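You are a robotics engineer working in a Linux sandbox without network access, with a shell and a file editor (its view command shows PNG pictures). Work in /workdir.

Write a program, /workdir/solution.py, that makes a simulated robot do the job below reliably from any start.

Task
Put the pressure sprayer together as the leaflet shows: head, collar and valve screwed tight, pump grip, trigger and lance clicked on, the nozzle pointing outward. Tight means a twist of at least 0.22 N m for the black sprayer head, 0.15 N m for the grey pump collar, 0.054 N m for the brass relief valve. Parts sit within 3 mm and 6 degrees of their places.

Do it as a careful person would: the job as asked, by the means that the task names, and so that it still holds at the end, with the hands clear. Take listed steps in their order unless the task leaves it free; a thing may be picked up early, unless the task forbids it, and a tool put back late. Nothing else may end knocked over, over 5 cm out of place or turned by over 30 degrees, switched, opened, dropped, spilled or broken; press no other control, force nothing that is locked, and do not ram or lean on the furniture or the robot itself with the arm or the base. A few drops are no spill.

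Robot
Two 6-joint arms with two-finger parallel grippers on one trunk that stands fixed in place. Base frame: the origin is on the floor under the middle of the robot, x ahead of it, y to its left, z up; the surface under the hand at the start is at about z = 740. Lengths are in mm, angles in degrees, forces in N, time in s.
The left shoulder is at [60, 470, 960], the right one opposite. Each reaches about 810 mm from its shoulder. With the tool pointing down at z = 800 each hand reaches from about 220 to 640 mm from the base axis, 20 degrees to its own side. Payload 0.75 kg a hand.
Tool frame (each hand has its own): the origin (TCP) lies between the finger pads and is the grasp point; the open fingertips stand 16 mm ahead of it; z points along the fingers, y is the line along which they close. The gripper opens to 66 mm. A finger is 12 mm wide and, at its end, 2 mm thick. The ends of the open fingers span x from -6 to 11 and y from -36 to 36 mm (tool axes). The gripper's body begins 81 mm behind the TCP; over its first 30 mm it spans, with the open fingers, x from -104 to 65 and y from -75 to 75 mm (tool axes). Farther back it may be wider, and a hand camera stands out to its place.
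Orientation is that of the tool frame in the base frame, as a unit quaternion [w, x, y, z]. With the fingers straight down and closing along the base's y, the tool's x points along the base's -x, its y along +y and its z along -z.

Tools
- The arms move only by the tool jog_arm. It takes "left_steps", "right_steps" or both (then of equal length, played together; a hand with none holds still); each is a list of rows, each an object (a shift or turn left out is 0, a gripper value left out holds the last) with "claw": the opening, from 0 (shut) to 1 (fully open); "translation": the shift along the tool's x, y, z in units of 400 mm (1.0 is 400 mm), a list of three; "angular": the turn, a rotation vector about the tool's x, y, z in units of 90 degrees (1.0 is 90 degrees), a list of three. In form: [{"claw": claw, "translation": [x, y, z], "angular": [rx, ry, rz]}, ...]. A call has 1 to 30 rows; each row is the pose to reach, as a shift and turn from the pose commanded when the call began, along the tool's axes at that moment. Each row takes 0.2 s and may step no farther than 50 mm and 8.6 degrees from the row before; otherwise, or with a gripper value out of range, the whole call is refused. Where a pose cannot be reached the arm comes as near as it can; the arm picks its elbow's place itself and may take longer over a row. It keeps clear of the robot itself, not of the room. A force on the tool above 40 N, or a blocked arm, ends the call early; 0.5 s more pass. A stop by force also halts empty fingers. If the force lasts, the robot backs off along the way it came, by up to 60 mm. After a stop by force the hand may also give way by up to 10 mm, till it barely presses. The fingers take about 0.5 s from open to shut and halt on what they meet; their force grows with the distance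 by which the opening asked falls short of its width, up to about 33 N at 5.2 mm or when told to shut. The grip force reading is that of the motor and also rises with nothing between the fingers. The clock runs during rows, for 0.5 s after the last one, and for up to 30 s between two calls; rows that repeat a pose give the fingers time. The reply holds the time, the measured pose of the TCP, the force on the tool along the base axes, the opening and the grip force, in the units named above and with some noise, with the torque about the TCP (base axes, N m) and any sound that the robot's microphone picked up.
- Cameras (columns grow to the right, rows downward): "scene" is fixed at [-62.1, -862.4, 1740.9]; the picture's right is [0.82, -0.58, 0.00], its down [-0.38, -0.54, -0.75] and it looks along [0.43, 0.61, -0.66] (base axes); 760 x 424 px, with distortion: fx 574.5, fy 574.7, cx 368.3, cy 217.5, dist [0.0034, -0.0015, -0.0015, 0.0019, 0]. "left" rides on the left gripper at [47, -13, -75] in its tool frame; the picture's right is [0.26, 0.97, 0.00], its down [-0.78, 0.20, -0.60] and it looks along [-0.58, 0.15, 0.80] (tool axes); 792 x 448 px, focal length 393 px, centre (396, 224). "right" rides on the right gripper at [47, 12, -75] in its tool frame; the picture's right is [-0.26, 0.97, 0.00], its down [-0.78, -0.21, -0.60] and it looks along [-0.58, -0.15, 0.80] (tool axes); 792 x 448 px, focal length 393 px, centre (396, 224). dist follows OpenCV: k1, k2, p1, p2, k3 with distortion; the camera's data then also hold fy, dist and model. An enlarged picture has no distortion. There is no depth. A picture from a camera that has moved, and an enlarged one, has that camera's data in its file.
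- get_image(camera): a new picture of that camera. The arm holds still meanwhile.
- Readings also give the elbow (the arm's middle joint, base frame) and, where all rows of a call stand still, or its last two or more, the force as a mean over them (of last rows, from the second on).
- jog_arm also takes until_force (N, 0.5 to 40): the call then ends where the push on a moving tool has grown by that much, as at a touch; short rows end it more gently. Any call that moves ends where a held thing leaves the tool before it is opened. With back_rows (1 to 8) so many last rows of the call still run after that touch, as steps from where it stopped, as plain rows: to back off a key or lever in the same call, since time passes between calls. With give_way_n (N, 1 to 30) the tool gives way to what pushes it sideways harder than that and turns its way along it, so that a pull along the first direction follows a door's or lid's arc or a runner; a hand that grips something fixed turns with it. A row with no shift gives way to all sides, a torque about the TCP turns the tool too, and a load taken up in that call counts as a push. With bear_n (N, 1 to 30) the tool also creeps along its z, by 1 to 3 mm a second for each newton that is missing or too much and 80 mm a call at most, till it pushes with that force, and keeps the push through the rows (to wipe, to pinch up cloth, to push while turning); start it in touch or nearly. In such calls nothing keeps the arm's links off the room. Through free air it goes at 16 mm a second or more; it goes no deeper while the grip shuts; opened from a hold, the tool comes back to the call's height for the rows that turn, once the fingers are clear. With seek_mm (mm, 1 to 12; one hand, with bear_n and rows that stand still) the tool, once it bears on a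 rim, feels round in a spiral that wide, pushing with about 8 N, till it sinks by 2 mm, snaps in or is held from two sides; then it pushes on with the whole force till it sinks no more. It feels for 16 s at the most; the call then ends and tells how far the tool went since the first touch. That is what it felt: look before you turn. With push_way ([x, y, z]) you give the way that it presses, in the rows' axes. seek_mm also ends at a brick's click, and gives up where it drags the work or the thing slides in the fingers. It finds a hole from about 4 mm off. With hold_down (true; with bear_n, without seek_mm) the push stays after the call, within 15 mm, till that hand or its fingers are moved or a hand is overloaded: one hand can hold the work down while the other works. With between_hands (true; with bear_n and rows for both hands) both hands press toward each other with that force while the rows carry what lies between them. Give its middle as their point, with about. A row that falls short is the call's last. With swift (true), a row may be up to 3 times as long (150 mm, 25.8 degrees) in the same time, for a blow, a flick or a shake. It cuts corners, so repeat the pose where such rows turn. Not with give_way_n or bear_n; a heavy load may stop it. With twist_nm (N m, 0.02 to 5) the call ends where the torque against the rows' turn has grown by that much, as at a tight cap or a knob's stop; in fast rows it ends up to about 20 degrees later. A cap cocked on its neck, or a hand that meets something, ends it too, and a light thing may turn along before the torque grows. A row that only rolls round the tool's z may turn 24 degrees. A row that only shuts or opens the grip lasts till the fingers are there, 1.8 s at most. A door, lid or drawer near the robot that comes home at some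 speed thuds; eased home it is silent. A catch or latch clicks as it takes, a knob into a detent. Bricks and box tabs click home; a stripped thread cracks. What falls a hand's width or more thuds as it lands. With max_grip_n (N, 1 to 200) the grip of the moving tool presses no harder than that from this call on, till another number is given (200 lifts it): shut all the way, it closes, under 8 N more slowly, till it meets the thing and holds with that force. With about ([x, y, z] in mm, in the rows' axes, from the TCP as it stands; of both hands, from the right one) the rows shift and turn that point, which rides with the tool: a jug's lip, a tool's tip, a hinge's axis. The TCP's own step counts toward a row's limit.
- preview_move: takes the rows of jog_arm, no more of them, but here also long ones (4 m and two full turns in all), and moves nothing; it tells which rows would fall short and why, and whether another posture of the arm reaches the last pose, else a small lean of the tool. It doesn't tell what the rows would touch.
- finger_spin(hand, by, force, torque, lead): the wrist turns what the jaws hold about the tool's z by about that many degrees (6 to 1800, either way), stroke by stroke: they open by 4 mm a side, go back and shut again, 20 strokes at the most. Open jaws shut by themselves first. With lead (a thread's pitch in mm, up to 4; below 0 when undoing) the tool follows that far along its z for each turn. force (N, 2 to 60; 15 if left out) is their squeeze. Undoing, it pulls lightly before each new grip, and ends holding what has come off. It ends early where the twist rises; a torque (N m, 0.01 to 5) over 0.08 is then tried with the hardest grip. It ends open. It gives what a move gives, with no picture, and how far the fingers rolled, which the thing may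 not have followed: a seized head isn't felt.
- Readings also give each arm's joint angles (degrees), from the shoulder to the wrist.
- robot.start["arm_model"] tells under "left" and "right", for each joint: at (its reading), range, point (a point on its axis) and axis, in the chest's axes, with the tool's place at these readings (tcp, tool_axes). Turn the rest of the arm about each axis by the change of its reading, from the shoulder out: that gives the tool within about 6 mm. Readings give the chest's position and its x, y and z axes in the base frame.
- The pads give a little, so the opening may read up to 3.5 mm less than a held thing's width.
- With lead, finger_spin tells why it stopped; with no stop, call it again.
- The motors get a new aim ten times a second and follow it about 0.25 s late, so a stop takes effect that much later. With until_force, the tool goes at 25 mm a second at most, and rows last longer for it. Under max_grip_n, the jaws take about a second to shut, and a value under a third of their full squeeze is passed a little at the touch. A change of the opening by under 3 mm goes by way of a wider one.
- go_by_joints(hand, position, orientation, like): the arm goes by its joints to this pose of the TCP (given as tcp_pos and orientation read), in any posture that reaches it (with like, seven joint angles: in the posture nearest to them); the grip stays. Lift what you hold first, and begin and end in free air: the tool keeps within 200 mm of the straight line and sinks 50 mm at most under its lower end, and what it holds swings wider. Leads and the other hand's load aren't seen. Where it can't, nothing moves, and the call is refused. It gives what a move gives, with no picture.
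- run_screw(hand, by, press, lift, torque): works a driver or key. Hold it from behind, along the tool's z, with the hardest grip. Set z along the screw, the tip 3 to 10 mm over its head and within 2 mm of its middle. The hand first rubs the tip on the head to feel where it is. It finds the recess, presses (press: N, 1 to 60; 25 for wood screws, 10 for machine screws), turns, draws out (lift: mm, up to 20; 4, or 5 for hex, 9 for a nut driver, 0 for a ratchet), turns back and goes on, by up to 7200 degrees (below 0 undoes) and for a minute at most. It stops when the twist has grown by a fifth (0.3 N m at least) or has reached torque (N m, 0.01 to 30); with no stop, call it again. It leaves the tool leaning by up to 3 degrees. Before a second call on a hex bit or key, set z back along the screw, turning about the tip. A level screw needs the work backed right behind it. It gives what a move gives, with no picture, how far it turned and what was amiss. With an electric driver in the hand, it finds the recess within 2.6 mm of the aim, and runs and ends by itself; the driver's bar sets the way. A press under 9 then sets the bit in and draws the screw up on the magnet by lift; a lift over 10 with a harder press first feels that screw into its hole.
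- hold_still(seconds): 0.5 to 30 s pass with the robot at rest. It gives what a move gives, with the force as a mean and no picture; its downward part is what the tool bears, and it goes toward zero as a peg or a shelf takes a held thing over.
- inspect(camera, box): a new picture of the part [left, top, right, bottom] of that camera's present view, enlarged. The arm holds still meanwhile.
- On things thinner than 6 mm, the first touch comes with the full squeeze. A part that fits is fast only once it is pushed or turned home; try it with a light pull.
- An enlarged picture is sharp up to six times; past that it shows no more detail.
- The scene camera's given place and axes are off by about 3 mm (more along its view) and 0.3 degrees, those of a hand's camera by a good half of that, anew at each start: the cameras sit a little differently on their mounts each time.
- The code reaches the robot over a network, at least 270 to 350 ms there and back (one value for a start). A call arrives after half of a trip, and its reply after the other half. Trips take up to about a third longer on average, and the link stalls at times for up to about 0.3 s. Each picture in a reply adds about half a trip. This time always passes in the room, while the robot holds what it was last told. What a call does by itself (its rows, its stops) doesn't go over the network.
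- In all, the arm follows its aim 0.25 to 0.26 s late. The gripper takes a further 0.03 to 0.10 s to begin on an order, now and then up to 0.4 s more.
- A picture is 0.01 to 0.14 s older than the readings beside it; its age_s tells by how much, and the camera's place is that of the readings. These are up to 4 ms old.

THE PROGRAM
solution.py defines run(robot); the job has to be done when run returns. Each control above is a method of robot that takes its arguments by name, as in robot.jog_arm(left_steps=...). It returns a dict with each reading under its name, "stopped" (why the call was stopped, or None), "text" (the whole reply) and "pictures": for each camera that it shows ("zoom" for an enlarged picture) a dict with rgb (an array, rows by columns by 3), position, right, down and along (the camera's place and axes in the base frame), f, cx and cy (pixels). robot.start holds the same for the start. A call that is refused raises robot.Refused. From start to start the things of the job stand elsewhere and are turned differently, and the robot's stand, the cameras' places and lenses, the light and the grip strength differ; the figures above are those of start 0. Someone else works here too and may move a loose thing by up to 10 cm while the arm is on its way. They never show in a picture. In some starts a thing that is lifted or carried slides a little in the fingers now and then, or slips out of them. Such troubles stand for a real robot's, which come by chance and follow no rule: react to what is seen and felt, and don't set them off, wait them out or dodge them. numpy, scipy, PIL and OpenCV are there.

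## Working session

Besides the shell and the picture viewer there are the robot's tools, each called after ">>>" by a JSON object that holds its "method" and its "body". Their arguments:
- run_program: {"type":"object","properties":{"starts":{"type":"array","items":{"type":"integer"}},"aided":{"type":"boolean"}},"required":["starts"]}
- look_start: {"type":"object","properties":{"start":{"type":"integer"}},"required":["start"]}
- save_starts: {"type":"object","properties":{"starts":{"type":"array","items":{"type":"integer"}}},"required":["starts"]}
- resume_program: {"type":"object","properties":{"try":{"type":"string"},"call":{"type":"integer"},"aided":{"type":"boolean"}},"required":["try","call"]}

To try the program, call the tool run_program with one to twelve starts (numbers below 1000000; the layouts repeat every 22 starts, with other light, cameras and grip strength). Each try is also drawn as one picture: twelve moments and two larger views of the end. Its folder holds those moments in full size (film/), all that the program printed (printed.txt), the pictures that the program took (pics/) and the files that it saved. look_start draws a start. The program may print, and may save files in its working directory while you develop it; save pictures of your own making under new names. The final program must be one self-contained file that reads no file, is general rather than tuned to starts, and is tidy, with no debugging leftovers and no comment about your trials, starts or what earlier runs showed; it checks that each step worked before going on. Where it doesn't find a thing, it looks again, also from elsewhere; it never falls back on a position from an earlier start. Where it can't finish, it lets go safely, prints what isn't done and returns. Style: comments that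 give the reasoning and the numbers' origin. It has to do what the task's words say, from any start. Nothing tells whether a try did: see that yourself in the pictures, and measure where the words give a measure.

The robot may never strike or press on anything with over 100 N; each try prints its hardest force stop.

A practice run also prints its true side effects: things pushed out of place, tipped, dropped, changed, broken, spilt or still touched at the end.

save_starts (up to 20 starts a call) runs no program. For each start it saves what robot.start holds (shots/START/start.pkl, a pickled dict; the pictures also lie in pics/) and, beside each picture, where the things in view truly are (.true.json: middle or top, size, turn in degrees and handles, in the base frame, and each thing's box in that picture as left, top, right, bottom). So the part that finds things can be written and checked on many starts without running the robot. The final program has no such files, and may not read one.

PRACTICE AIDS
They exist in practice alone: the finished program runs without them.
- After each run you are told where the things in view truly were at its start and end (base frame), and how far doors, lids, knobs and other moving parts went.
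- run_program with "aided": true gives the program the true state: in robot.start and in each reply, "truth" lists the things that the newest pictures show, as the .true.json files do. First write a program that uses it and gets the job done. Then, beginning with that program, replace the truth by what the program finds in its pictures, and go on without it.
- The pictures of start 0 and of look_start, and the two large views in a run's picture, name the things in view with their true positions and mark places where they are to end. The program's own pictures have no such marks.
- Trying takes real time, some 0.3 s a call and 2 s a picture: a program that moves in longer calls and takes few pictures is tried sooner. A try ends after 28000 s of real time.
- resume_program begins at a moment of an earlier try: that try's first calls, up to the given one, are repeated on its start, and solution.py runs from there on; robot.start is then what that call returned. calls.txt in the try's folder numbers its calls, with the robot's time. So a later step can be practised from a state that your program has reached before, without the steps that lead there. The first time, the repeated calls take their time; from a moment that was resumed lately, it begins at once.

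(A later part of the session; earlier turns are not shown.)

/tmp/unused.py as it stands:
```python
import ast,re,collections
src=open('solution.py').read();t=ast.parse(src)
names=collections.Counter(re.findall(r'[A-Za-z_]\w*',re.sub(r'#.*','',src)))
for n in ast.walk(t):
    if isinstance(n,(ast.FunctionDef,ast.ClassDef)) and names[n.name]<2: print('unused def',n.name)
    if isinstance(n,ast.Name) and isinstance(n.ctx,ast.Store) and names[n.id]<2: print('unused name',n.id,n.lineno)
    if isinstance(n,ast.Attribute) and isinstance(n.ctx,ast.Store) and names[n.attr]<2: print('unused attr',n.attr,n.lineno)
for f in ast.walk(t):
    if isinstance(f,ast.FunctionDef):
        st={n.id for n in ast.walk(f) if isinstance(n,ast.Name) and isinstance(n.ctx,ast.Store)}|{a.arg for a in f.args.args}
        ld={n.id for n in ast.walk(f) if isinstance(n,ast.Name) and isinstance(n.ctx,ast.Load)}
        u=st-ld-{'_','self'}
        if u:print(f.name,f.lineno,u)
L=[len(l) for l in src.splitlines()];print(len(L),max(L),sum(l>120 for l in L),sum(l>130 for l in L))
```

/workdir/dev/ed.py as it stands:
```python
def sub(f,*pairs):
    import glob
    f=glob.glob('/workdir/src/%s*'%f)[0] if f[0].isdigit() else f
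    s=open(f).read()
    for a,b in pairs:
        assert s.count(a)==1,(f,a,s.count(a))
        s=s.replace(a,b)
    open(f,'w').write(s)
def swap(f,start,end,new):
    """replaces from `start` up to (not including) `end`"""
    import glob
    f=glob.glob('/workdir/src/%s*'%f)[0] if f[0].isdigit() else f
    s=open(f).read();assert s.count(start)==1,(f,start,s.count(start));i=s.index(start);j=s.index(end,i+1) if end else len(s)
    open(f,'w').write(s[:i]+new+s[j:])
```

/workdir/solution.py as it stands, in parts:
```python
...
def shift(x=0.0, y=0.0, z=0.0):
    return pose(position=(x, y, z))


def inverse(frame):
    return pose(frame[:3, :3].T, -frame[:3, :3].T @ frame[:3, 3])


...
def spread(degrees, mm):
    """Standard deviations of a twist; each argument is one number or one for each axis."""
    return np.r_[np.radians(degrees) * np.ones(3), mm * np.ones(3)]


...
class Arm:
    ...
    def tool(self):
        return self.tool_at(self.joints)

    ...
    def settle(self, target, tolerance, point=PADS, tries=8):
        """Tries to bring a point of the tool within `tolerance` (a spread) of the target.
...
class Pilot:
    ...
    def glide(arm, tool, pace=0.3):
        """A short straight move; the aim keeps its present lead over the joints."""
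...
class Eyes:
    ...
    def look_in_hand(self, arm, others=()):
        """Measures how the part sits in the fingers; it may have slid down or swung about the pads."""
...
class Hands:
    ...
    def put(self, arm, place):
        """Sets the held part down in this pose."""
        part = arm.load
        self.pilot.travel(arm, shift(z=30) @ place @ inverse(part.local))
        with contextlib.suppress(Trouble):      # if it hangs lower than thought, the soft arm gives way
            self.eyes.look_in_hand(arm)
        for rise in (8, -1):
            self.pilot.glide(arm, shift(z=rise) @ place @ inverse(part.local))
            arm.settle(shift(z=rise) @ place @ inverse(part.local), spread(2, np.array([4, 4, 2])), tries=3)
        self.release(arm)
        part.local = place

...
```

```bash
cd /workdir && cat src/90_job.py
```

```text
# --------------------------------------------------------------------------------------
# The job
# --------------------------------------------------------------------------------------

ATTEMPTS = 9        # for each part


class Job:
    """Goes through the leaflet's steps, and checks each before the next."""

    def __init__(self, robot):
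        self.rig, self.world = Rig(robot), World()
        self.pilot = Pilot(self.rig, self.world)
        self.eyes = Eyes(self.rig, self.world, self.pilot)
        self.hands = Hands(self.rig, self.world, self.pilot, self.eyes)
        self.sprayer = Sprayer(self.world, self.eyes)
        self.yaw = 0.0          # how the part in hand is to arrive turned about its axis
        self.clicked = set()    # the parts whose catches were heard to take
        self.doubted = set()    # those that have to be pressed again, as they may not hold
        self.shaken = False     # whether the open flask was carried since its contents were last seen
        self.proven = False     # whether head and collar were tried again after the work on the handle

    def run(self):
        self.eyes.survey()
        for part in self.world.parts.values():
            self.do(part, first_attempt=int(part.local is None))
        if self.rig.link.pops:      # some catch let go during a later step, so each is pressed once more
            self.doubted = set(self.clicked)
            for part in [part for part in self.sprayer.fitted if part in self.doubted]:
                self.sprayer.fitted.remove(part)
                self.do(part, first_attempt=1)

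    def do(self, part, first_attempt=0):
        for attempt in range(first_attempt, ATTEMPTS):
            try:
                if attempt:
                    self.recover(part, regrasp=attempt % 3 == 0)        # a part put down may fall over
                return self.stand_flask() if part is self.sprayer.flask else self.fit_on(part)
            except Trouble as trouble:
                print(f"{part.name}: {trouble}")
        raise Lost(f"the {part.name} would not go on in {ATTEMPTS} attempts")

    def spot_cost(self, spots, ignore=()):
        """How badly these spots suit the work. Only before the board does an upright hand reach over the sprayer."""
        world, sprayer = self.world, self.sprayer
        near, far = np.sort([norm((spots - arm.shoulder)[:, :2]) for arm in self.rig.arms.values()], axis=0)
        return ((np.maximum(0, near - 490) / 25) ** 2 + np.maximum(0, far - 560) / 30
                + abs(world.off_board(spots) - 80) / 60
                + np.clip(spots[:, 1], 0, 40) / 50      # the right hand has the higher work
                + np.maximum(0, 90 - TRUNK.distance(spots)) / 10
                + (np.maximum(0, 160 - world.clearance(spots, [sprayer.flask, *sprayer.fitted, *ignore])) / 45) ** 3)

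    def best_spot(self):
        strip = itertools.product((-240, -255, -270), range(-300, 301, 10), [-BOARD_THICKNESS])
        spots = carry(self.world.board.local, list(strip))
        return spots[self.spot_cost(spots).argmin()]

    def stand_flask(self):
        """Sets the flask on the table where the work is best done."""
        flask, place = self.sprayer.flask, shift(*self.best_spot())
        goals = [shift(z=30) @ place, place]
        if not flask.arm:
            self.yaw = self.hands.take(flask, goals).yaw
            self.hands.lift(flask.arm)
        arm = flask.arm
        self.eyes.look_in_hand(arm)
        self.choose_yaw(arm, goals)
        self.hands.put(arm, place @ spin(self.yaw))
        self.pilot.watch(self.rig.other(arm), ring(place, 30, [20, 80, 140]), 300, ignore=[flask])
        self.sprayer.locate([self.rig.other(arm), arm])

    def keep_in_reach(self, part):
        """Takes the open flask to a good spot if someone has moved it to a bad one, or if it blocks this part."""
        sprayer, spots = self.sprayer, np.array([self.sprayer.frame()[:3, 3], self.best_spot()])
        bad, bad_anyway = (self.spot_cost(spots, ignore) @ [1, -1] > 3.5 for ignore in ([], [part]))
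        if bad and not sprayer.holds(sprayer.head):
            if bad_anyway or not plan_grasps(self.pilot, part, self.goals(part)):
                self.move_open_flask()

    def move_open_flask(self):
        self.shaken = True
        with self.sprayer.as_one():
            self.do(self.sprayer.flask)

    def put_back(self, before):
        """Checks from the top down what is still in a flask that was carried, and fits again what has fallen out."""
        fitted = self.sprayer.fitted
        while self.shaken and fitted and not self.is_on_sprayer(fitted[-1]):
            fitted.pop().local = None
        self.shaken = False
        for name in itertools.takewhile(lambda name: name != before.name, STEPS):
            if self.world.parts[name] not in self.sprayer.fitted:
                self.do(self.world.parts[name], first_attempt=1)

    def fit_on(self, part):
        sprayer = self.sprayer
        if part.arm or not sprayer.holds(part) or not (part.name in ("seal", *THREADS) or self.is_home(part)):
            if not part.arm and not sprayer.holds(part):
                self.keep_in_reach(part)
                self.put_back(before=part)
            self.check(part, self.bring(part))
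        if part.name == "seal":
            self.check(part, self.line_up(part))
        elif part.name in THREADS:
            Screwer(self, part).run()
        if not self.is_home(part):
            raise Trouble(f"the {part.name} is not home")
        sprayer.add(part)

    def check(self, part, arm):
        if not self.sprayer.look_at(part, [self.rig.other(arm), arm]):
            raise Trouble(f"the {part.name} is not seen in its place")

    def is_home(self, part):
        """The task allows 3 mm and 6 degrees; a little is kept for the error of measuring."""
        if STEPS[part.name].clicks and part not in self.clicked - self.doubted:
            return False
        offset = self.sprayer.offset(part)
        if part.name == "lance":        # its nozzle has to point outward too
            return norm(offset[:3, 3]) < 2.8 and np.degrees(norm(turn_vector(offset[:3, :3]))) < 4.5
        top = UP * part.skin[:, 2].max()        # the foot of a tube is out of sight
        return norm(carry(offset, top) - top) < 2.8 and angle_between(offset[:3, 2], UP) < 4.5

    def bring(self, part):
        """Takes the part, finds its way in, lowers or clicks it and lets go. Returns the arm."""
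        step, sprayer = STEPS[part.name], self.sprayer
        inside = sprayer.holds(part)
        if step.aside and not part.arm and not inside:
            # The push on the trigger, at the handle's end, can twist the head back by a few degrees.
            if part.name == "lance" and not self.proven:
                Screwer(self, self.world.parts["collar"]).prove(THREADS["head"].twist)
                self.proven = True
            self.face(part)
        goals = self.goals(part)
        self.rig.link.latched = inside and part in self.clicked
        if not part.arm and inside:
            self.yaw = heading(sprayer.offset(part)[:3, 0]) * (part.name != "lance")
            self.hands.take(part, [goals[-1] @ spin(self.yaw)], any_yaw=False)
        elif not part.arm:
            self.yaw = self.hands.take(part, goals, any_yaw=part.name != "lance").yaw
            self.hands.lift(part.arm)
        arm = part.arm
        if not inside:
            self.hold_over(arm, goals)
            for height, base in step.mouths:
                (self.hook if part.name == "seal" else self.enter)(arm, height, self.world.parts[base])
        if step.clicks:
            self.click(arm)
            return arm
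        if part.name != "seal":
            self.lower(arm, step.rest)
            if not sprayer.holds(part):
                raise Trouble(f"the {part.name} has left its way in")
        self.hands.release(arm)
        return arm

    def goals(self, part):
        """The part's poses high over its place, and where it is let go."""
        step = STEPS[part.name]
        return [self.sprayer.place(part, height) for height in (step.mouths[0][0] + 35, step.seat + step.rest)]

    def face(self, part):
        """Turns the sprayer if the part's hole is hard to reach as it stands, or would be after a small turn."""
        @functools.cache
        def cost(angle):
            self.sprayer.turn(-angle)
            plans = plan_grasps(self.pilot, part, self.goals(part), part.turned)
            screwing = best_screwing(self.sprayer, part, self.rig.arms.values())[0] if part.name in THREADS else 0
            self.sprayer.turn(angle)
            return min(9, plans[0].cost + screwing) if plans else 9

        def cost_round(angle):
            return np.mean([cost((angle + by) % 360) for by in (-20, 0, 0, 20)])

        if cost_round(0) > 1.8:
            best = min(range(0, 340, 20), key=lambda angle: cost_round(angle) + angle / 1000)
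            if cost_round(best) < cost_round(0) - 0.6:
                Screwer(self, self.world.parts["collar"]).turn_sprayer(best)

    def choose_yaw(self, arm, goals):
        """Keeps the planned yaw if the part, as it now sits in the fingers, can arrive so; else the nearest."""
        part, grasp = arm.load, arriving(arm.load, inverse(arm.load.local))
        room = self.pilot.gauge(arm, (arm.width, arm.width + 8), [part], alone=True)
        for change in sorted(range(-180, 180, 10), key=abs) if part.name != "lance" else [0]:
            joints = [arm.joints_for(goal @ spin(self.yaw + change) @ grasp, 0.5) for goal in goals]
            if all(each is not None for each in joints) and room(joints[-1]) > -2.5:
                self.yaw += change
                return
        raise NoWay(f"the {part.name} can't be brought to its place as it is held")

    def tool_for(self, arm, height, base=None):
        """The tool's pose that has the held part at this height over its seat."""
        return self.sprayer.place(arm.load, height, base) @ spin(self.yaw) @ arriving(arm.load, inverse(arm.load.local))

    def height(self, arm, base=None):
        return arm.load.pose[2, 3] - self.sprayer.frame(base)[2, 3]

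    def hold_over(self, arm, goals):
        """Carries the part over its place, has the other hand look from the side, and measures both."""
        part, watcher = arm.load, self.rig.other(arm)
        mouth = STEPS[part.name].mouths[0][0]
        self.eyes.look_in_hand(arm)
        self.choose_yaw(arm, goals)
        self.pilot.travel(arm, self.tool_for(arm, mouth + 35))
        self.watch_mouth(arm, mouth)
        self.sprayer.locate([watcher, arm])
        self.eyes.look_in_hand(arm, [watcher])

    def watch_mouth(self, arm, height, anew=False):
        """The watching hand looks across the holding hand's line of sight; if `anew`, also across its own last."""
        watcher, mouth = self.rig.other(arm), self.sprayer.place(arm.load, height)
        unlike = [unit((mouth - each.camera_at(each.joints))[:3, 3]) for each in [arm] + [watcher] * anew]
        foot = arm.load.skin[arm.load.skin[:, 2] < 1]
        self.pilot.watch(watcher, ring(mouth, norm(foot).max() + 4, [2, 10, 20]), 220, 20, unlike, [arm.load])

    def measure(self, arm, height, base, sides=1):
        """Fits the held part and those that it is to meet in the same pictures, so that the arms' errors drop out.

        One picture tells the distance to some 3 mm only. So the watching hand looks from a second
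        place if fewer than `sides` cameras see both parts.
        """
        part, watcher = arm.load, self.rig.other(arm)
        points = np.vstack([carry(part.pose, part.skin[part.skin[:, 2] < 80]),
                            ring(self.sprayer.place(part, height, base), 25, [-20])])
        views = self.eyes.views([arm, watcher], points)
        if sum(len(Sighting(view, base, self.world.things, 1.2).points) > 25 for view in views) < sides:
            self.watch_mouth(arm, height, anew=True)
            views += self.eyes.views([watcher], points)
        bases = [self.world.parts[name] for mouth, name in STEPS[part.name].mouths if mouth <= height]
        doubts = {each: doubt(each, 1.5 if each.name == "rod" else 0, [1.5, 1.5, 1], 1.5) for each in bases}
        if part not in self.eyes.fit(views, {part: doubt(part, 2, 1.5), **doubts}):
            self.eyes.look_in_hand(arm, [watcher])
        if base is self.sprayer.anchor:
            self.sprayer.align()

    def enter(self, arm, mouth, base):
        """Centres the part just over a mouth and sinks it; if it lands on the rim, lifts it and tries again."""
        part, step = arm.load, STEPS[arm.load.name]
        for attempt in range(6):
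            if attempt:
                arm.relax()
                self.pilot.glide(arm, self.tool_for(arm, mouth + 8, base))      # friction takes up to 4 mm of a lift
            elif abs(self.height(arm, base) - mouth - 3) > 3:
                self.pilot.glide(arm, self.tool_for(arm, mouth + 5, base))
            self.measure(arm, mouth, base, sides=3 if attempt else 2)
            arm.settle(self.tool_for(arm, mouth + 2, base), spread(1.8, np.array([step.play, step.play, 1.8])),
                       part.local[:3, 3], tries=25)
            goal = mouth - step.depth
            for _ in range(int((self.height(arm, base) - goal + 3) / 2.5) + 1):
                arm.sink(2.5)
                if self.height(arm, base) < goal or arm.touching:
                    break
            self.measure(arm, mouth, base)
            aside = norm((part.pose - self.sprayer.place(part, mouth, base))[:2, 3])
            if self.height(arm, base) < goal + 1 and aside < 3:
                return
        raise Trouble(f"the {part.name} keeps landing on the {base.name}")

    def hook(self, arm, mouth, strainer):
        """A finger is inside the seal, so it can't be lowered flat. Its far side is dipped over the
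        strainer's collar and drawn up to it; let go, the near side falls into place."""
        seal = arm.load
        for beyond, rise, play in ((3, 9, 2.0), (2.5, 0, 1.2), (0.6, 0, 0.9)):
            self.measure(arm, mouth, strainer)
            away = (self.sprayer.frame() @ spin(self.yaw))[:3, :3] @ far_side(inverse(seal.local))
            fingertip = carry(arriving(seal, inverse(seal.local)), (PAD_X, 0, 16))[2]
            height = mouth + rise + max(-1, 2 - fingertip)      # the fingertip stays 2 mm over the collar
            target = shift(*away * beyond) @ self.tool_for(arm, height, strainer)
            self.pilot.glide(arm, target)
            arm.settle(target, spread(3, play * np.array([1, 1, 1.4])), seal.local[:3, 3], tries=12)

    def line_up(self, seal):
        """The neck, the strainer's flange and the seal are equally wide. Fingers that shut on all three, once each
        way, bring them into line, and a seal that hangs on the collar drops. Returns the arm."""
        def pinch(roll):
            axes = tool_axes(heading(seal.pose[:3, 2]) + 90, 90, roll)      # at roll 0, along the seal's slope
            return pose(axes, carry(self.sprayer.frame(), UP * (STEPS["seal"].seat - 2))) @ shift(-PAD_X, 0, -10)

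        ways = [(arm, rolls) for arm in self.rig.arms.values() for rolls in itertools.product((0, 180), (90, 270))]
        arm, rolls = min(ways, key=lambda way: sum(strain(way[0], pinch(roll)) for roll in way[1])
                         + norm((way[0].tool - seal.pose)[:3, 3]) / 200)
        arm.opening = FULL_OPENING
        self.pilot.park(self.rig.other(arm))        # the gripper's motor sweeps a wide circle as the hand rolls
        self.pilot.approach(arm, pinch(rolls[0]), 30)
        for roll, pace in zip(rolls, (0.3, 1.0)):
            self.pilot.glide(arm, pinch(roll), pace)
            if arm.settle(pinch(roll), spread(3, np.array([1.5, 1.5, 2]))) > 5:
                raise Trouble("the fingers are held up on their way round the seal")
            arm.set_fingers(48)
            arm.set_fingers(0, max_grip_n=15)
            Hands.open(arm, FULL_OPENING)
        self.pilot.back_off(arm)
        self.pilot.watch(self.rig.other(arm), ring(seal.pose, 25, [0, 10]), 220, 20, ignore=[seal])
        return arm

    def lower(self, arm, above_seat):
        """Leads the part down its axis until it is there or stops."""
        goal = STEPS[arm.load.name].seat + above_seat
        for _ in range(8):
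            before = self.height(arm)
            if before < goal + 1.5:
                break
            self.pilot.glide(arm, self.tool_for(arm, max(before - 25, goal)), pace=0.2)
            if before - self.height(arm) < 0.3 * min(25, before - goal):
                break

    def click(self, arm):
        """Presses harder and harder until the catch is heard (at about 7 N), and lets go.

        It snaps a millimetre short of home and pops out again if eased there. So one harder push
        follows, and a light one lasts while the fingers open.
        """
        part, link = arm.load, self.rig.link
        pops = link.pops
        self.doubted.add(part)
        try:
            self.lower(arm, 2)
            joints = arm.joints
            for force in (5, 9, 13, 17, 21, 25):
                snapped = link.latched
                arm.follow([arm.pressing(joints, push(self.sprayer, part, force))], 0.15, rest=2)
                if snapped and force > 9:
                    break
            arm.follow([arm.pressing(arm.joints, push(self.sprayer, part, 4))], 0.15, rest=1)
            self.hands.release(arm, relax=False)
        finally:        # a catch that has taken won't sound again
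            (self.clicked.add if link.latched else self.clicked.discard)(part)
        self.doubted.discard(part)
        link.pops = pops
        self.sprayer.locate([self.rig.other(arm), arm])     # the push slides it by some millimetres

    def recover(self, part, regrasp):
        """After trouble: frees the hands and finds out where the part is."""
        sprayer = self.sprayer
        self.rig.link.call("hold_still", seconds=1.5)       # what fell comes to rest
        for arm in self.rig.arms.values():
            if arm.load not in (None, part):                # it was being taken out of the way
                self.recover(arm.load, regrasp=True)
            arm.relax()
            if arm.load and arm.width < 1.0:
                part.local, part.arm, arm.load = part.pose, None, None
            if not arm.load:
                Hands.open(arm, max(arm.opening, arm.width + 9))
                if not self.pilot.is_clear(arm):
                    self.pilot.back_off(arm)
            elif part is not sprayer.flask and sprayer.holds(part):
                self.hands.release(arm)
            elif self.pilot.gauge(arm, alone=True)(arm.joints) < 15:
                self.hands.lift(arm)
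            arm.go(arm.joints - SAG)
        if part is not sprayer.flask and sprayer.has_fallen:
            if part.arm:
                self.hands.put_aside(part.arm)
            self.move_open_flask()
        if part.arm and part is not sprayer.flask:
            self.pilot.watch(self.rig.other(part.arm), sprayer.outline(), 330, ignore=[sprayer.flask, *sprayer.fitted])
            sprayer.locate([self.rig.other(part.arm), part.arm])
        if part.arm and regrasp:
            self.hands.put_aside(part.arm)
        elif not part.arm and not self.is_on_sprayer(part):
            if part.local is None or part is not sprayer.flask and sprayer.holds(part) or not self.eyes.confirm(part):
                self.eyes.seek(part, None if part.local is None else part.centre)

    def is_on_sprayer(self, part):
        """If the part was last known up on the sprayer, both hands look for it there."""
        sprayer, (left, right) = self.sprayer, self.rig.arms.values()
        if part is sprayer.flask or part.local is None or part.centre[2] < TABLE_Z + 100:
            return False
        mouth = sprayer.place(part, STEPS[part.name].mouths[-1][0])
        self.pilot.watch(left, ring(mouth, 20, [0, 15]), 260, ignore=[part])
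        self.pilot.watch(right, ring(mouth, 20, [0, 15]), 260, unlike=[unit((mouth - left.tool)[:3, 3])], ignore=[part])
        sprayer.locate([left, right])
        return sprayer.look_at(part, [left, right])

    def finish(self):
        """Lets go safely and takes the hands clear."""
        for arm in self.rig.arms.values():
            with contextlib.suppress(Trouble):
                arm.relax()
                if arm.load and arm.load is not self.sprayer.flask and self.sprayer.holds(arm.load):
                    self.hands.release(arm)
                elif arm.load:
                    self.hands.lift(arm)
                    self.hands.put_aside(arm)
                elif self.world.board.local is not None and not self.pilot.is_clear(arm):
                    Hands.open(arm, max(arm.opening, arm.width + 9))
                    self.pilot.back_off(arm)
        for arm in self.rig.arms.values():
            with contextlib.suppress(Trouble):
                if self.world.board.local is not None:
                    self.pilot.park(arm)


def run(robot):
    job = Job(robot)
    try:
        job.run()
        print("The sprayer is put together.")
    except Exception as reason:     # whatever it was, the hands must not be left holding a part
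        missing = [name for name in STEPS if job.world.parts[name] not in job.sprayer.fitted]
        print(f"Stopped, because {reason}. Not done: {', '.join(missing)}.")
    job.finish()
```

```bash
cd /workdir && cat src/85_screwing.py && cat src/70_eyes.py
```

```text
# --------------------------------------------------------------------------------------
# Screwing
# --------------------------------------------------------------------------------------

class Thread:
    """A screwed part's lead (mm a turn) and the twist that the task asks for (N m), and how it is turned.

    The hand comes from above, presses with `press` N and rolls by `span` degrees. The pressed
    flask holds about 0.03 N m for each newton and then turns on the table; that makes a clutch,
    set to some twice the twist asked, which keeps the thread from stripping.
    """

    def __init__(self, lead, twist, hold, press, span, lean=0.0):
        self.lead, self.twist, self.hold, self.press, self.span, self.lean = lead, twist, hold, press, span, lean


# The valve stands 21 mm from the pump grip: there the hand leans away, and its strokes are short.
THREADS = {
    "head": Thread(4.0, 0.22, Hold(37, 52, 8), press=14, span=330),
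    "collar": Thread(3.0, 0.15, Hold(11, 42.4, 9), press=11, span=330),
    "valve": Thread(1.25, 0.054, Hold(19.5, 15.8, 10), press=8, span=40, lean=11),
}
ROLL_LIMIT = 168.0      # the wrist rolls 175 degrees each way
SEATED = 2.5            # a gap is measured to about 1 mm
SLOW_STROKE = 35.0      # its first 10 degrees wind the wrist up; over the rest the twist is read
TWIST_ERROR = 0.03      # N m, of one such stroke


def push(sprayer, part, force):
    """A downward force on the part that points into the flask's foot, and so doesn't tip it."""
    step = STEPS[part.name]
    return force * (sprayer.frame()[:3, :3] @ [-0.6 * step.aside / step.seat, 0, -1])


def screwing_pose(sprayer, part, frame, roll, back):
    """The tool round the part, with the wrist's axis through it. At roll 0 the fingers shut across the handle."""
    thread, towards = THREADS[part.name], heading(sprayer.head.pose[:3, 0])
    return (shift(*carry(frame, UP * thread.hold.height)) @ pose(tool_axes(towards, 90 - thread.lean, roll))
            @ shift(z=-thread.hold.depth - back))


def best_screwing(sprayer, part, arms):
    """The least strain with which the part can be screwed as the sprayer stands, and the arm and roll for it."""
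    seat = sprayer.place(part, STEPS[part.name].seat)
    ways = []
    for arm, roll in itertools.product(arms, (0, 180)):
        ends = screwing_pose(sprayer, part, seat, roll - 20, 40), screwing_pose(sprayer, part, seat, roll + 20, 0)
        ways.append((sum(min(9, strain(arm, end)) for end in ends), arm, roll))
    return min(ways, key=lambda way: way[0])


class Screwer:
    """Screws one part down from where it rests on its thread; the other hand watches."""

    def __init__(self, job, part):
        self.pilot, self.eyes, self.sprayer = job.pilot, job.eyes, job.sprayer
        self.part, self.thread = part, THREADS[part.name]
        self.opening = min(FULL_OPENING, self.thread.hold.width * 1.2 + 4.5)
        _, self.arm, self.side = best_screwing(self.sprayer, part, job.rig.arms.values())
        self.watcher = job.rig.other(self.arm)
        # Where the handle or the valve is in the fingers' circle, they rise to wind back.
        self.hemmed = part is self.sprayer.head or job.world.parts["valve"] in self.sprayer.fitted

    def grip_pose(self, roll, back=0.0):
        return screwing_pose(self.sprayer, self.part, self.part.pose, roll, back)

    def first_roll(self):
        """The roll at which a stroke begins, and how far the wrist can turn from there."""
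        if self.thread.lean:
            return self.side - self.thread.span / 2, self.thread.span
        wrist = np.degrees(self.arm.solve(self.grip_pose(0))[5] - self.arm.errors[5])
        roll = -ROLL_LIMIT - wrist
        if self.hemmed:
            roll += max(0, (-roll + 15) % 180 - 30)     # within 15 degrees of square to the handle
        return roll, min(self.thread.span, ROLL_LIMIT - wrist - roll)

    @staticmethod
    def rolling(aim, angle):
        """Rows that roll the hand. It winds back (below 0) faster than it screws."""
        count = int(abs(angle) / (10 if angle > 0 else 22)) + 1
        return [aim @ spin(angle * (i + 1) / count) for i in range(count)]

    def take_place(self):
        """Brings the open fingers round the part, wound back. Returns how far they can turn."""
        arm, (roll, span) = self.arm, self.first_roll()
        target = self.grip_pose(roll)
        joints = arm.joints_for(target, -1)
        if joints is None:
            raise NoWay(f"the {self.part.name} is out of the reach of an upright hand")
        now = inverse(target) @ arm.tool
        if norm(now[:2, 3]) > 8 or abs(now[2, 3]) > 40 or angle_between(now[:3, 2], UP) > 7:
            if not self.pilot.is_clear(arm):
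                self.pilot.back_off(arm)
            arm.opening = self.opening
            self.pilot.approach(arm, target, 25)
        elif abs(joints[5] - arm.joints[5]) > 0.1:
            arm.send(self.rolling(arm.aim, np.degrees(joints[5] - arm.joints[5])))
        if norm((arm.tool - target)[:3, 3]) > 12:
            arm.settle(self.grip_pose(roll, 22), spread(3, np.array([2, 2, 6])))
            self.pilot.glide(arm, target)
        if arm.settle(target, spread(np.array([1.5, 1.5, 4]), np.array([1.2, 1.2, 1.6]))) > 5:
            raise Trouble(f"the fingers are held up on their way round the {self.part.name}")
        return span

    def strokes(self, angle, count=1):
        """Shuts, presses, turns, eases and opens; between strokes the hand winds back."""
        arm, rows = self.arm, []
        arm.relax()
        eased = arm.aim
        pressed = arm.chain(arm.pressing(arm.joints, push(self.sprayer, self.part, self.thread.press)))[2]
        between = [blend(eased, pressed, share) for share in np.linspace(0, 1, int(self.thread.press / 4) + 2)[1:]]
        for stroke in range(count):
            rows += [(aim, self.opening) for aim in self.rolling(eased @ spin(angle), -angle) + [eased] if stroke]
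            rows += [(aim, 0) for aim in [eased, *between, *self.rolling(pressed, angle)]]
            rows += [(aim @ spin(angle), 0) for aim in [*between[::-1], eased, eased]]
            rows.append((eased @ spin(angle), self.opening))
        arm.send(*zip(*rows), max_grip_n=200)
        self.turned(angle * count)

    def turned(self, angle):
        descent = np.clip(self.gap, 0, self.thread.lead * angle / 360)
        self.part.local = self.part.local @ spin(-angle) @ shift(z=-descent)
        if self.hemmed:
            self.pilot.glide(self.arm, self.arm.tool @ shift(z=-25))

    def mean_twist(self, count, angle):
        """Turns on in small steps, and averages the readings, which scatter by 0.04 N m."""
        twists = []
        for _ in range(count):
            self.arm.send(self.rolling(self.arm.aim, angle / count))
            twists.append(self.arm.reading("moment")[2])
        return np.mean(twists)

    def tighten(self):
        """One slow stroke. Returns the twist that the part bore, beyond the wrist's own friction."""
        arm, count = self.arm, 4 if self.thread.twist > 0.1 else 10
        friction = self.mean_twist(count // 2, 12)
        arm.send(self.rolling(arm.aim, -12))
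        arm.relax()
        arm.set_fingers(0, max_grip_n=200)
        arm.follow([arm.pressing(arm.joints, push(self.sprayer, self.part, self.thread.press))], 0.15, rest=1)
        arm.send(self.rolling(arm.aim, 10))
        twist = self.mean_twist(count, SLOW_STROKE - 10) - friction
        arm.relax()
        Hands.open(arm, self.opening)
        self.turned(SLOW_STROKE)
        return twist

    def look(self):
        """Follows the sprayer, which walks a little with each stroke. Returns the part's height over its seat."""
        sprayer, part, arms = self.sprayer, self.part, [self.arm, self.watcher]
        if part is sprayer.head:
            if not sprayer.find_head(self.eyes.views(arms, sprayer.outline()), 2.0):
                raise Trouble("the head is no longer seen on its thread")
            sprayer.stand(part.pose[:3, 3])
            return self.gap
        gap, views = self.gap, sprayer.locate(arms)
        part.local = sprayer.place(part, STEPS[part.name].seat + gap)
        if self.thread.lean:
            views = self.eyes.views(arms, carry(part.pose, part.skin), 20)
        doubts = {part: doubt(part, 0.5, [1, 1, 2]), sprayer.head: doubt(sprayer.head, 0, 0.7, 1)}
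        if part not in self.eyes.fit(views, doubts) or not sprayer.holds(part):
            raise Trouble(f"the {part.name} is no longer seen on its thread")
        sprayer.align()
        if self.thread.lean:        # the fingers hide the valve's foot, so its height is left to the count of turns
            part.local = shift(z=gap - self.gap) @ part.local
        return self.gap

    @property
    def gap(self):
        return self.sprayer.offset(self.part)[2, 3]

    def begin(self):
        """Takes both hands to their places, and returns the gap."""
        sprayer = self.sprayer
        self.take_place()
        whole = [self.part, sprayer.flask, *sprayer.fitted]
        self.pilot.watch(self.watcher, sprayer.head.points(40), 300, 20, ignore=whole)
        return self.look()

    def run_down(self, angle):
        """Quick strokes; short ones go four at a time."""
        while angle > 20:
            span = self.take_place()
            count = min(round(angle / span), 4) if self.thread.lean else 1
            self.strokes(min(span, angle + 20), count)
            angle -= span * count
            self.look()

    def run(self):
        """Runs the part down by what its gap calls for and then feels the twist, until that is high enough."""
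        thread, name = self.thread, self.part.name
        gap = self.begin()
        angle, twists = 360 * gap / thread.lead, [0.0, 0.0]
        for _ in range(11):
            self.run_down(angle)
            if self.gap > max(SEATED, gap - 0.5 * thread.lead * angle / 360):
                raise Trouble(f"the {name} doesn't go down its thread")
            self.take_place()
            twists.append(self.tighten())
            gap = self.look()
            # Near the mark one stroke is too uncertain, so there the mean of three has to clear it.
            if twists[-1] > thread.twist + 5 * TWIST_ERROR or np.mean(twists[-3:]) > 1.4 * thread.twist:
                break
            angle = 40 if twists[-1] > thread.twist else max(100, 360 * gap / thread.lead)
        else:
            raise Trouble(f"the {name} doesn't get tight")
        self.pilot.back_off(self.arm)
        if thread.lean and not self.sprayer.look_at(self.part, [self.watcher, self.arm]):
            raise Trouble(f"the {name} is no longer seen on its thread")

    def prove(self, twist):
        """Slow strokes on this tight part, until it and the thread below it have borne clearly more than `twist`."""
        self.begin()
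        for _ in range(3):
            self.take_place()
            borne = self.tighten()
            self.sprayer.turn(-SLOW_STROKE)
            self.look()
            if borne > twist + 2 * TWIST_ERROR:
                return self.pilot.back_off(self.arm)
        raise Trouble(f"the sprayer gives way to a twist on the {self.part.name}")

    def turn_sprayer(self, angle):
        """Turns the whole sprayer by this tight part, in the direction that tightens it."""
        wanted = self.sprayer.heading - angle
        self.begin()
        for _ in range(4):
            angle = (self.sprayer.heading - wanted + 20) % 360 - 20
            if angle < 8:
                break
            angle = min(angle + 3, self.take_place())
            self.strokes(angle)
            self.sprayer.turn(-angle)
            self.look()
        self.pilot.back_off(self.arm)


# --------------------------------------------------------------------------------------
# Looking for things and at them
# --------------------------------------------------------------------------------------

SEEN = 0.42     # in enlarged pictures a part matches by 0.45 to 0.9, an empty place by under 0.35


def doubt(thing, tilt, mm, yaw=None):
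    """The spread of a thing's pose. The turn of a round thing about its axis can't be seen."""
    return spread([tilt, tilt, 0 if thing.turned else tilt if yaw is None else yaw], np.array(mm))


def ring(frame, radius, heights):
    return carry(frame, np.vstack([Lathe.circle(1, 0.6) * radius + UP * height for height in heights]))


class Eyes:
    """Keeps the world's things where the cameras see them."""

    def __init__(self, rig, world, pilot):
        self.rig, self.world, self.pilot = rig, world, pilot
        self.boards = {}

    @staticmethod
    def sweep(arm, tool):
        """A move high over the table. It may end early without harm, since pictures are placed by the readings."""
        if arm.joints_for(tool) is not None:
            with contextlib.suppress(Trouble):
                arm.follow([arm.joints_for(tool)], rest=1)

    def survey(self):
        """Looks over the table with all cameras, calibrates them and finds the board and the parts."""
        rig, world = self.rig, self.world
        for arm in rig.arms.values():
            self.sweep(arm, mirrored(arm, *PARKED))
            arm.go(arm.joints_for(mirrored(arm, *PARKED)))
        for rise in (0, 15, 30):
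            views = [rig.look("scene")] + [rig.zoom("scene", middle, 190) for middle in SCENE_DETAILS]
            for arm in rig.arms.values():
                for stop in SURVEY:
                    self.sweep(arm, shift(z=rise) @ mirrored(arm, *stop))
                    views.append(rig.look(arm.side))
                self.sweep(arm, mirrored(arm, *PARKED))
            views = [view for view in views if view is not None]
            sightings, points = calibrate(rig, views)
            if min(sightings[side] for side in SIDES) > 150:
                break
        else:
            raise Trouble("the cameras show too little to calibrate them")
        tints = [Tints(view, self.boards) for view in views]
        world.find_board(tints)
        points = points[world.on_table(points)]
        level(rig, views, points, world.ground(points))
        # The grain may show in one corner of the table only, so the board's edges have the last word.
        level(rig, views, world.board_corners(views), TABLE_Z + BOARD_THICKNESS)
        world.fit_board(views)
        # Large parts come first: what is found hides no longer as a small part of its colour.
        for part in sorted(world.parts.values(), key=lambda part: (part.name not in HOLDERS, -part.radius)):
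            world.find(part, tints)
        for part in world.parts.values():
            if part.local is None and world.find(part, tints) <= FOUND:
                with contextlib.suppress(Trouble):      # then it is looked for again in its turn
                    self.seek(part)

    def views(self, arms, points, margin=8.0):
        """Enlarged pictures of the points from those of these hands that see them."""
        views = [self.rig.zoom(arm.side, points, margin) for arm in arms]
        if not any(views):
            raise Trouble("no hand's camera looks that way")
        return [view for view in views if view is not None]

    def fit(self, views, doubts):
        """Fits the things to the views, and returns those that are seen. The others stay where they were."""
        before = {thing: thing.local for thing in doubts}
        quality = Fit(views, doubts, self.world.things).quality
        for thing in doubts:
            if quality[thing] < SEEN:
                thing.local = before[thing]
        return [thing for thing in doubts if quality[thing] >= SEEN]

    def search(self, views, thing, guesses, doubts):
        """Fits the thing from the few guesses whose edges lie closest to the pictures'.

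        Returns how well it matches, or 0 if it isn't seen.
        """
        before, merits, best = thing.local, [], (SEEN, None)
        for thing.local in guesses:
            sightings = [Sighting(view, thing, self.world.things, 12.0) for view in views]
            near = np.concatenate([(s.strengths * np.exp(-s.offsets ** 2 / 8)).max(1, initial=0) for s in sightings])
            merits.append(near.sum() / (len(near) + 10))
        for index in np.argsort(merits)[:-5:-1]:
            thing.local = guesses[index]
            quality = Fit(views, {thing: doubts}, self.world.things).quality[thing]
            if quality > best[0]:
                best = quality, thing.local
        thing.local = before if best[1] is None else best[1]
        return 0.0 if best[1] is None else best[0]

    def has_colour(self, views, part):
        """Whether the views show the part's colour on a third of what should be seen of it."""
        skin, shares = carry(part.pose, part.skin), [0.0]
        for view in views:
            points = skin[in_sight(view, skin, self.world.things), None]
            if len(points):
                shares += list(likeness(view.sample(points, 0.3), self.boards[view.camera], part.colour).flat)
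        return np.mean(shares) > 0.33

    def look_in_hand(self, arm, others=()):
        """Measures how the part sits in the fingers; it may have slid down or swung about the pads."""
        part = arm.load
        views = self.views([arm, *others], carry(part.pose, part.skin), 20)
        if not self.fit(views, {part: doubt(part, 4, 2.5)}):
            pads, down = np.add(PADS, (PAD_X, 0, 0)), -arm.tool[2, :3]
            for slides in (range(0, 9, 4), range(12, 33, 4)):      # a thinner section may catch a part that slips
                guesses = [pose(turn_y(np.radians(angle)), pads) @ shift(*slide * down - pads) @ part.local
                           for angle in range(-72, 73, 6) for slide in slides]
                if self.search(views, part, guesses, doubt(part, 4, 2.0)):
                    return
            if others:
                raise Trouble(f"the {part.name} is not to be seen in the fingers")
            self.pilot.watch(self.rig.other(arm), part.points(20), 280, 20, ignore=[part])
            self.look_in_hand(arm, [self.rig.other(arm)])

    def look_round(self, points, distance, elevation, picture, ignore=()):
        """Two pictures of the points from differing sides, by the nearest hands that are free."""
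        arms = sorted((arm for arm in self.rig.arms.values() if not arm.load),
                      key=lambda arm: norm(arm.shoulder - points.mean(0)))
        views = []
        for arm in arms:
            with contextlib.suppress(NoWay):
                while len(views) < 2:
                    unlike = [unit(points.mean(0) - view.frame[:3, 3]) for view in views]
                    self.pilot.watch(arm, points, distance, elevation, unlike, ignore)
                    views += picture(arm)
        return views

    def confirm(self, part):
        """Looks closely at a loose part, whose outline may be alike either way up. True if it is there."""
        points, flip = part.points(20), pose(turn_x(np.pi), part.middle) @ shift(*-part.middle)
        guesses = [part.local] + [part.local @ flip] * (part.turned and part.name != "seal")
        for guess in guesses[:]:        # seen from afar it may seem to float, or to be sunk in the board
            skin = carry(guess, part.skin)
            guesses.append(shift(z=(self.world.ground(skin) - skin[:, 2]).max()) @ guess)
        views = self.look_round(points, 170 + 2 * part.radius, 45, lambda arm: self.views([arm], points, 15), [part])
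        return bool(views and self.search(views, part, guesses, doubt(part, 4, 2.5)))

    def scan(self, points, distance, elevation, ignore=()):
        """The colours in wide pictures of the table round these points."""
        views = self.look_round(points, distance, elevation, lambda arm: [self.rig.look(arm.side)], ignore)
        views.append(self.rig.zoom("scene", points.mean(0), 190))
        return [Tints(view, self.boards) for view in views if view is not None]

    def seek(self, part, near=None):
        """Finds a loose part anew: first round a point, then all over the table."""
        part.local = part.arm = None
        board = self.world.board.local
        areas = [carry(board, (x, y, 0)) for y in (-420, -140, 140, 420) for x in (-230, 20)]
        if near is not None:
            areas = [np.r_[near[:2], TABLE_Z]] + sorted(areas, key=lambda area: norm(area - near))
        tints = []
        for area in areas:
            tints += self.scan(ring(shift(*area), 70, [15]), 300, 55)
            self.world.find(part, tints, least=FOUND - 0.07)       # a poor match is worth a close look
            if part.local is not None and self.confirm(part):
                return
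            part.local = None
        raise Lost(f"the {part.name} is nowhere to be seen on the table")
```

```bash
cd /workdir && cat > /tmp/e1.py <<'EOF'
from ed import *
sub('75',
("""        with contextlib.suppress(Trouble):      # if it hangs lower than thought, the soft arm gives way
            self.eyes.look_in_hand(arm)
        for rise in (8, -1):
            self.pilot.glide(arm, shift(z=rise) @ place @ inverse(part.local))
            arm.settle(shift(z=rise) @ place @ inverse(part.local), spread(2, np.array([4, 4, 2])), tries=3)
""",
"""        with contextlib.suppress(Trouble):
            self.eyes.look_in_hand(arm)
        for rise in (18, 8, -1):
            target = shift(z=rise) @ place @ inverse(part.local)
            self.pilot.glide(arm, target)
            arm.settle(target, spread(2, np.array([4, 4, 2])), tries=3)
            if arm.tool[2, 3] > target[2, 3] + 5:       # it hangs lower than thought, and has touched down
                break
"""))
EOF
./py /tmp/e1.py && ./build && python3 /tmp/unused.py; awk 'length > 120' solution.py | head; grep -n "def put" -A16 solution.py | head -20; grep -c "" solution.py; grep -n "truth\|open(\|pickle\|debug" solution.py | head; cp solution.py cache/solution_057.py
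```

```text
hides 285 {'eye'}
surface 288 {'step'}
edges 291 {'eye'}
2881 120 0 0
1972:    def put(self, arm, place):
1973-        """Sets the held part down in this pose."""
1974-        part = arm.load
1975-        self.pilot.travel(arm, shift(z=30) @ place @ inverse(part.local))
1976-        with contextlib.suppress(Trouble):
1977-            self.eyes.look_in_hand(arm)
1978-        for rise in (18, 8, -1):
1979-            target = shift(z=rise) @ place @ inverse(part.local)
1980-            self.pilot.glide(arm, target)
1981-            arm.settle(target, spread(2, np.array([4, 4, 2])), tries=3)
1982-            if arm.tool[2, 3] > target[2, 3] + 5:       # it hangs lower than thought, and has touched down
1983-                break
1984-        self.release(arm)
1985-        part.local = place
1986-
1987:    def put_aside(self, arm):
1988-        """Sets the held part down as this grasp allows: steadily if it can be, else on its foot, else as it hangs."""
1989-        part, grasp = arm.load, inverse(arm.load.local)
1990-        widths = arm.width, arm.width + 9
1991-        room, hand = self.pilot.gauge(arm, widths, [part], alone=True), carry(grasp, hand_shape(*widths)[1])
2881
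532:    What is read differs from the truth by `errors`: an offset in each joint, a twist of the
1956:        self.open(arm, arm.width + 9)
1960:    def open(arm, opening):
2386:        Hands.open(arm, self.opening)
2770:            Hands.open(arm, FULL_OPENING)
2822:                Hands.open(arm, max(arm.opening, arm.width + 9))
2865:                    Hands.open(arm, max(arm.opening, arm.width + 9))
```

```bash
cd /workdir && sed -n 1,80p dev/prod.py; ls runs | tail -30; grep -h -A6 " put(" runs/052*/out.txt | head -40
```

```text
# ---- hooks for the production job ----
import functools,traceback
RESUME=None;STOP_AFTER=None;SHOTS=True
def print(*a,**k): say('PRINT',*a)
def _name(x):
    if isinstance(x,Thing):return x.name
    if isinstance(x,Arm):return x.side[0].upper()
    if isinstance(x,(float,np.floating)):return '%.2f'%x
    if isinstance(x,(int,str,bool,np.integer,np.bool_)):return str(x)
    if isinstance(x,(list,tuple)) and x and isinstance(x[0],(Thing,Arm)):return '['+','.join(map(_name,x))+']'
    if isinstance(x,Plan):return 'plan(%s c%.1f h%.0f pitch%.0f roll%s yaw%.0f)'%(x.arm.side[0],x.cost,x.hold.height,np.degrees(np.arcsin(-x.grasp[2,2])),'0' if x.grasp[2,0]<=1e-6 else '180',x.yaw)
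    return ''
_depth=[0]
def trace(cls,name,after=None,quiet=False):
    f=cls.__dict__[name];static=isinstance(f,staticmethod);f=getattr(cls,name)
    @functools.wraps(f)
    def g(*a,**k):
        lab=name+'('+' '.join(x for x in [_name(x) for x in a]+['%s=%s'%(n,_name(v)) for n,v in k.items() if _name(v)] if x)+')'
        if not quiet:say('.'*_depth[0]+lab)
        _depth[0]+=1;t0=time.process_time()
        try:r=f(*a,**k)
        except Exception as e:
            _depth[0]-=1
            if not getattr(e,'_said',0):say('.'*_depth[0]+'!!',lab,type(e).__name__,e);e._said=1
            raise
        _depth[0]-=1;x=after(r,*a,**k) if after else '';dt=time.process_time()-t0
        if _name(r) or x or (quiet and dt>2):say('.'*_depth[0]+(lab if quiet else name),'->',_name(r),x or '','cpu%.0f'%dt if dt>2 else '')
        return r
    setattr(cls,name,staticmethod(g) if static else g)
def _tru(n):
    k={'flask':'flask','head':'head','collar':'collar','grip':'grip','rod':'rod','barrel':'barrel'}.get(n,n);t=truth(k)
    return '' if not t else 'true %s y%d t%d%s'%([round(v,1) for v in t['centre']],t['yaw'],t['tilt'],'' if t['n']>=_st['n']-2 else '(old)')
def _where(p): return 'None' if p.local is None else '%s t%.0f'%(p.centre.round(1),angle_between(p.pose[:3,2],UP))
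def _off(sp,p):
    o=sp.offset(p);return 'off%s tilt%.1f yaw%.0f'%(o[:3,3].round(1),angle_between(o[:3,2],UP),heading(o[:3,0]))
_fits=[]
_fit_init=Fit.__init__
def _fi(s,*a):_fit_init(s,*a);s.locals=[t.local for t in s.movers];_fits.append(s);del _fits[:-4]
Fit.__init__=_fi
def _showfit(F,label):
    keep=[t.local for t in F.movers]
    for t,l in zip(F.movers,F.locals):t.local=l
    if SHOTS:
        for v,o in zip(F.views,F.state[6*len(F.movers):].reshape(-1,3)):wshot(v,F.movers,F.things,label,shift(*o)@v.frame)
    for t,l in zip(F.movers,keep):t.local=l
    return ' '.join('%s q%.2f d%s r%s'%(t.name,F.quality[t],F.state[6*i+3:6*i+6].round(1),np.degrees(F.state[6*i:6*i+3]).round(1)) for i,t in enumerate(F.movers))+' '+''.join(v.camera[0] for v in F.views)
def wshot(view,things,occ,label,frame):
    import copy
    view=copy.copy(view);view.frame=frame;h,w=view.rgb.shape[:2];s=384/w
    im=cv2.resize(np.ascontiguousarray(view.rgb[:,:,::-1]),(384,217),interpolation=cv2.INTER_AREA);im=(255*(im/255)**.75).astype(np.uint8)
    for t in things:
        S=Sighting(view,t,occ,1.2)
        for p,m in zip(view.project(S.points)[0],S.matches()):
            q=np.clip((p+.5)*s-.5,-999,9999);cv2.circle(im,(int(q[0]*16),int(q[1]*16)),10,(0,255,0) if m>.3 else (255,0,255),-1,cv2.LINE_AA,4)
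    if view.frame[2,1]>0:im=np.ascontiguousarray(im[::-1,::-1])
    l='%d %s %s'%(_st['n'],view.camera[0],label);cv2.putText(im,l,(2,12),0,.42,(0,0,0),3);cv2.putText(im,l,(2,12),0,.42,(0,255,255),1)
    _shots.append(1);cv2.imwrite('shot_%04d_%03d.jpg'%(_st['n'],len(_shots)),im)
trace(Eyes,'fit',lambda r,s,v,d:_showfit(_fits[-1],'+'.join(t.name for t in d)),True)
trace(Eyes,'search',lambda r,s,v,t,*a:_showfit(max([f for f in _fits if t in f.quality],key=lambda f:f.quality[t]),'search '+t.name),True)
trace(Eyes,'survey',lambda r,s:'\n'+'\n'.join('   %s %s %s'%(p.name,_where(p),_tru(p.name)) for p in s.world.parts.values()))
trace(Eyes,'seek',lambda r,s,p,*a:_where(p)+' '+_tru(p.name));trace(Eyes,'confirm');trace(World,'find',None,True)
trace(Hands,'grasp',lambda r,s,p,*a:r and 'w%.1f q%s'%(r.arm.width,np.degrees(r.arm.joints).round()));trace(Hands,'release');trace(Hands,'put');trace(Hands,'put_aside');trace(Hands,'turn_over');trace(Hands,'make_room')
trace(Pilot,'travel',None,True);trace(Pilot,'watch',lambda r,s,arm,P,*a,**k:'az%.0f el%.0f d%.0f'%(lambda w:(heading(w),np.degrees(np.arcsin(-unit(w)[2])),norm(w)))(P.mean(0)-arm.camera_at(arm.joints)[:3,3]),True);trace(Pilot,'park',None,True)
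def _settled(r,s,target,tol,point=PADS,tries=8):
    m=s.miss(target,point,s.joints);return 'miss%s %.1fdeg'%(m[3:].round(1),np.degrees(norm(m[:3]))) if norm(m/tol)>1 or tol[3]<1.05 else ''
trace(Arm,'settle',_settled,True)
trace(Sprayer,'locate',lambda r,s,a:'%s y%.0f %s %s'%(s.frame()[:3,3].round(1),heading(s.frame()[:3,0]),_tru('flask'),_tru('head') if s.head in s.fitted else ''),True);trace(Sprayer,'look_at',lambda r,s,p,a:_off(s,p)+' '+_tru(p.name),True)
trace(Screwer,'strokes',lambda r,s,*a:'M%.2f'%s.arm.reading('moment')[2],True);trace(Screwer,'tighten',None,True);trace(Screwer,'look',lambda r,s:_tru(s.part.name),True);trace(Screwer,'turn_sprayer');trace(Job,'face',lambda r,s,p:'y%.0f'%s.sprayer.heading,True);trace(Sprayer,'seek')
trace(Job,'hold_over');trace(Job,'enter');trace(Job,'hook');trace(Job,'recover');trace(Job,'finish');trace(Job,'is_on_sprayer')
trace(Job,'measure',lambda r,s,arm,h,b,**k:'rel%s tilt%.1f'%((arm.load.pose-s.sprayer.place(arm.load,h,b))[:3,3].round(1),angle_between(arm.load.pose[:3,2],UP)),True)
trace(Job,'lower',lambda r,s,arm,*a:_off(s.sprayer,arm.load),True);trace(Job,'line_up');trace(Job,'click')
_pg=plan_grasps
def plan_grasps(*a,**k):
    t0=time.process_time();r=_pg(*a,**k)
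    if len(a)<5 and sys._getframe(1).f_code.co_name=='take':say('.'*_depth[0]+'plans',*map(_name,r[:2]),'cpu%.0f'%(time.process_time()-t0))
    return r
def job_state(job): return dict(yaw=job.yaw,clicked=[p.name for p in job.clicked],fitted=[p.name for p in job.sprayer.fitted],boards=job.eyes.boards,rng=job.pilot.random,pic=_st['pic'],readings={k:v for k,v in job.rig.link.readings.items() if k not in('pictures','left','right','scene','zoom')})
def job_restore(job,S):
    restore(job.rig,job.world,S);X=S['extra'];P=job.world.parts
    job.yaw=X['yaw'];job.clicked={P[n] for n in X['clicked']};job.sprayer.fitted=[P[n] for n in X['fitted']];job.eyes.boards=X['boards'];job.pilot.random=X['rng'];job.rig.link.readings=X['readings']
051_start207
051_start208
051_start209
051_start210
052_start222
052_start224
052_start225
052_start226
052_start227
052_start228
052_start229
052_start230
052_start231
052_start232
052_start233
052_start234
053_start231
054_start235
054_start236
054_start237
054_start238
054_start239
054_start240
054_start241
054_start242
054_start243
054_start244
054_start245
054_start253
056_start242
[66 p433 137s] put(R)
[68 p439 142s] .fit() -> [flask] flask q0.72 d[-0.1 -0.4  0. ] r[-0.3 -0.   0. ] r 
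[69 p442 144s] .settle(R tries=3) -> 1.43  
[70 p443 146s] .settle(R tries=3) -> 2.22  
[70 p443 146s] .release(R)
[74 p452 156s] watch(L 300 ignore=[flask]) ->  az-99 el24 d304 
[76 p455 156s] .fit() -> [flask] flask q0.67 d[2.  0.2 0.9] r[-0. -0.  0.] lr 
--
[66 p419 133s] put(L)
[68 p425 136s] .fit() -> [flask] flask q0.56 d[-0.7  0.1 -0.8] r[-0.1  0.7  0. ] l 
[69 p427 139s] .settle(L tries=3) -> 1.79  
[74 p433 145s] .settle(L tries=3) -> 3.68 miss[-3.1 -1.4 -1.5] 0.5deg 
[74 p433 145s] .release(L)
[78 p442 155s] watch(R 300 ignore=[flask]) ->  az112 el23 d306 
[80 p446 155s] .fit() -> [flask] flask q0.59 d[2.7 1.4 0.5] r[ 0. -0.  0.] rl 
--
[64 p464 132s] put(R)
[66 p471 138s] .fit() -> [flask] flask q0.73 d[ 0.3 -0.  -0.2] r[-0.1 -0.1 -0. ] r 
[70 p475 144s] .settle(R tries=3) -> 1.74  
[71 p477 145s] .settle(R tries=3) -> 2.01  
[71 p477 145s] .release(R)
[75 p484 155s] watch(L 300 ignore=[flask]) ->  az-98 el24 d302 
[77 p487 155s] .fit() -> [flask] flask q0.66 d[-0.1 -0.1  0.3] r[-0. -0. -0.] lr 
--
[66 p410 135s] put(L)
[68 p425 144s] .fit() -> [flask] flask q0.54 d[-4.4  3.2 -3.7] r[ 2.1  2.4 -0. ] l 
[70 p428 147s] .settle(L tries=3) -> 2.45  
[74 p433 152s] .settle(L tries=3) -> 3.06 miss[-0.9  0.6 -2.9] 0.4deg 
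[74 p433 152s] .release(L)
[78 p442 163s] watch(R 300 ignore=[flask]) ->  az98 el23 d301 
[80 p446 163s] .fit() -> [flask] flask q0.69 d[-4.4  5.1  0.4] r[-0.  0.  0.] rl 
--
[65 p417 136s] put(L)
[68 p432 149s] .fit() ->  flask q0.32 d[ 2.   0.5 -1.3] r[ 1.3 -1.7 -0. ] l 
[68 p440 149s] .search(flask) -> 0.65 flask q0.65 d[-3.4  0.2  3.5] r[ 0.4  2.5 -0. ] l 
[72 p449 159s] .settle(L tries=3) -> 2.34  
[76 p453 164s] .settle(L tries=3) -> 2.60 miss[ 0.5  1.1 -2.3] 0.4deg 
[76 p453 164s] .release(L)
[80 p461 175s] watch(R 300 ignore=[flask]) ->  az113 el23 d303 
--
```

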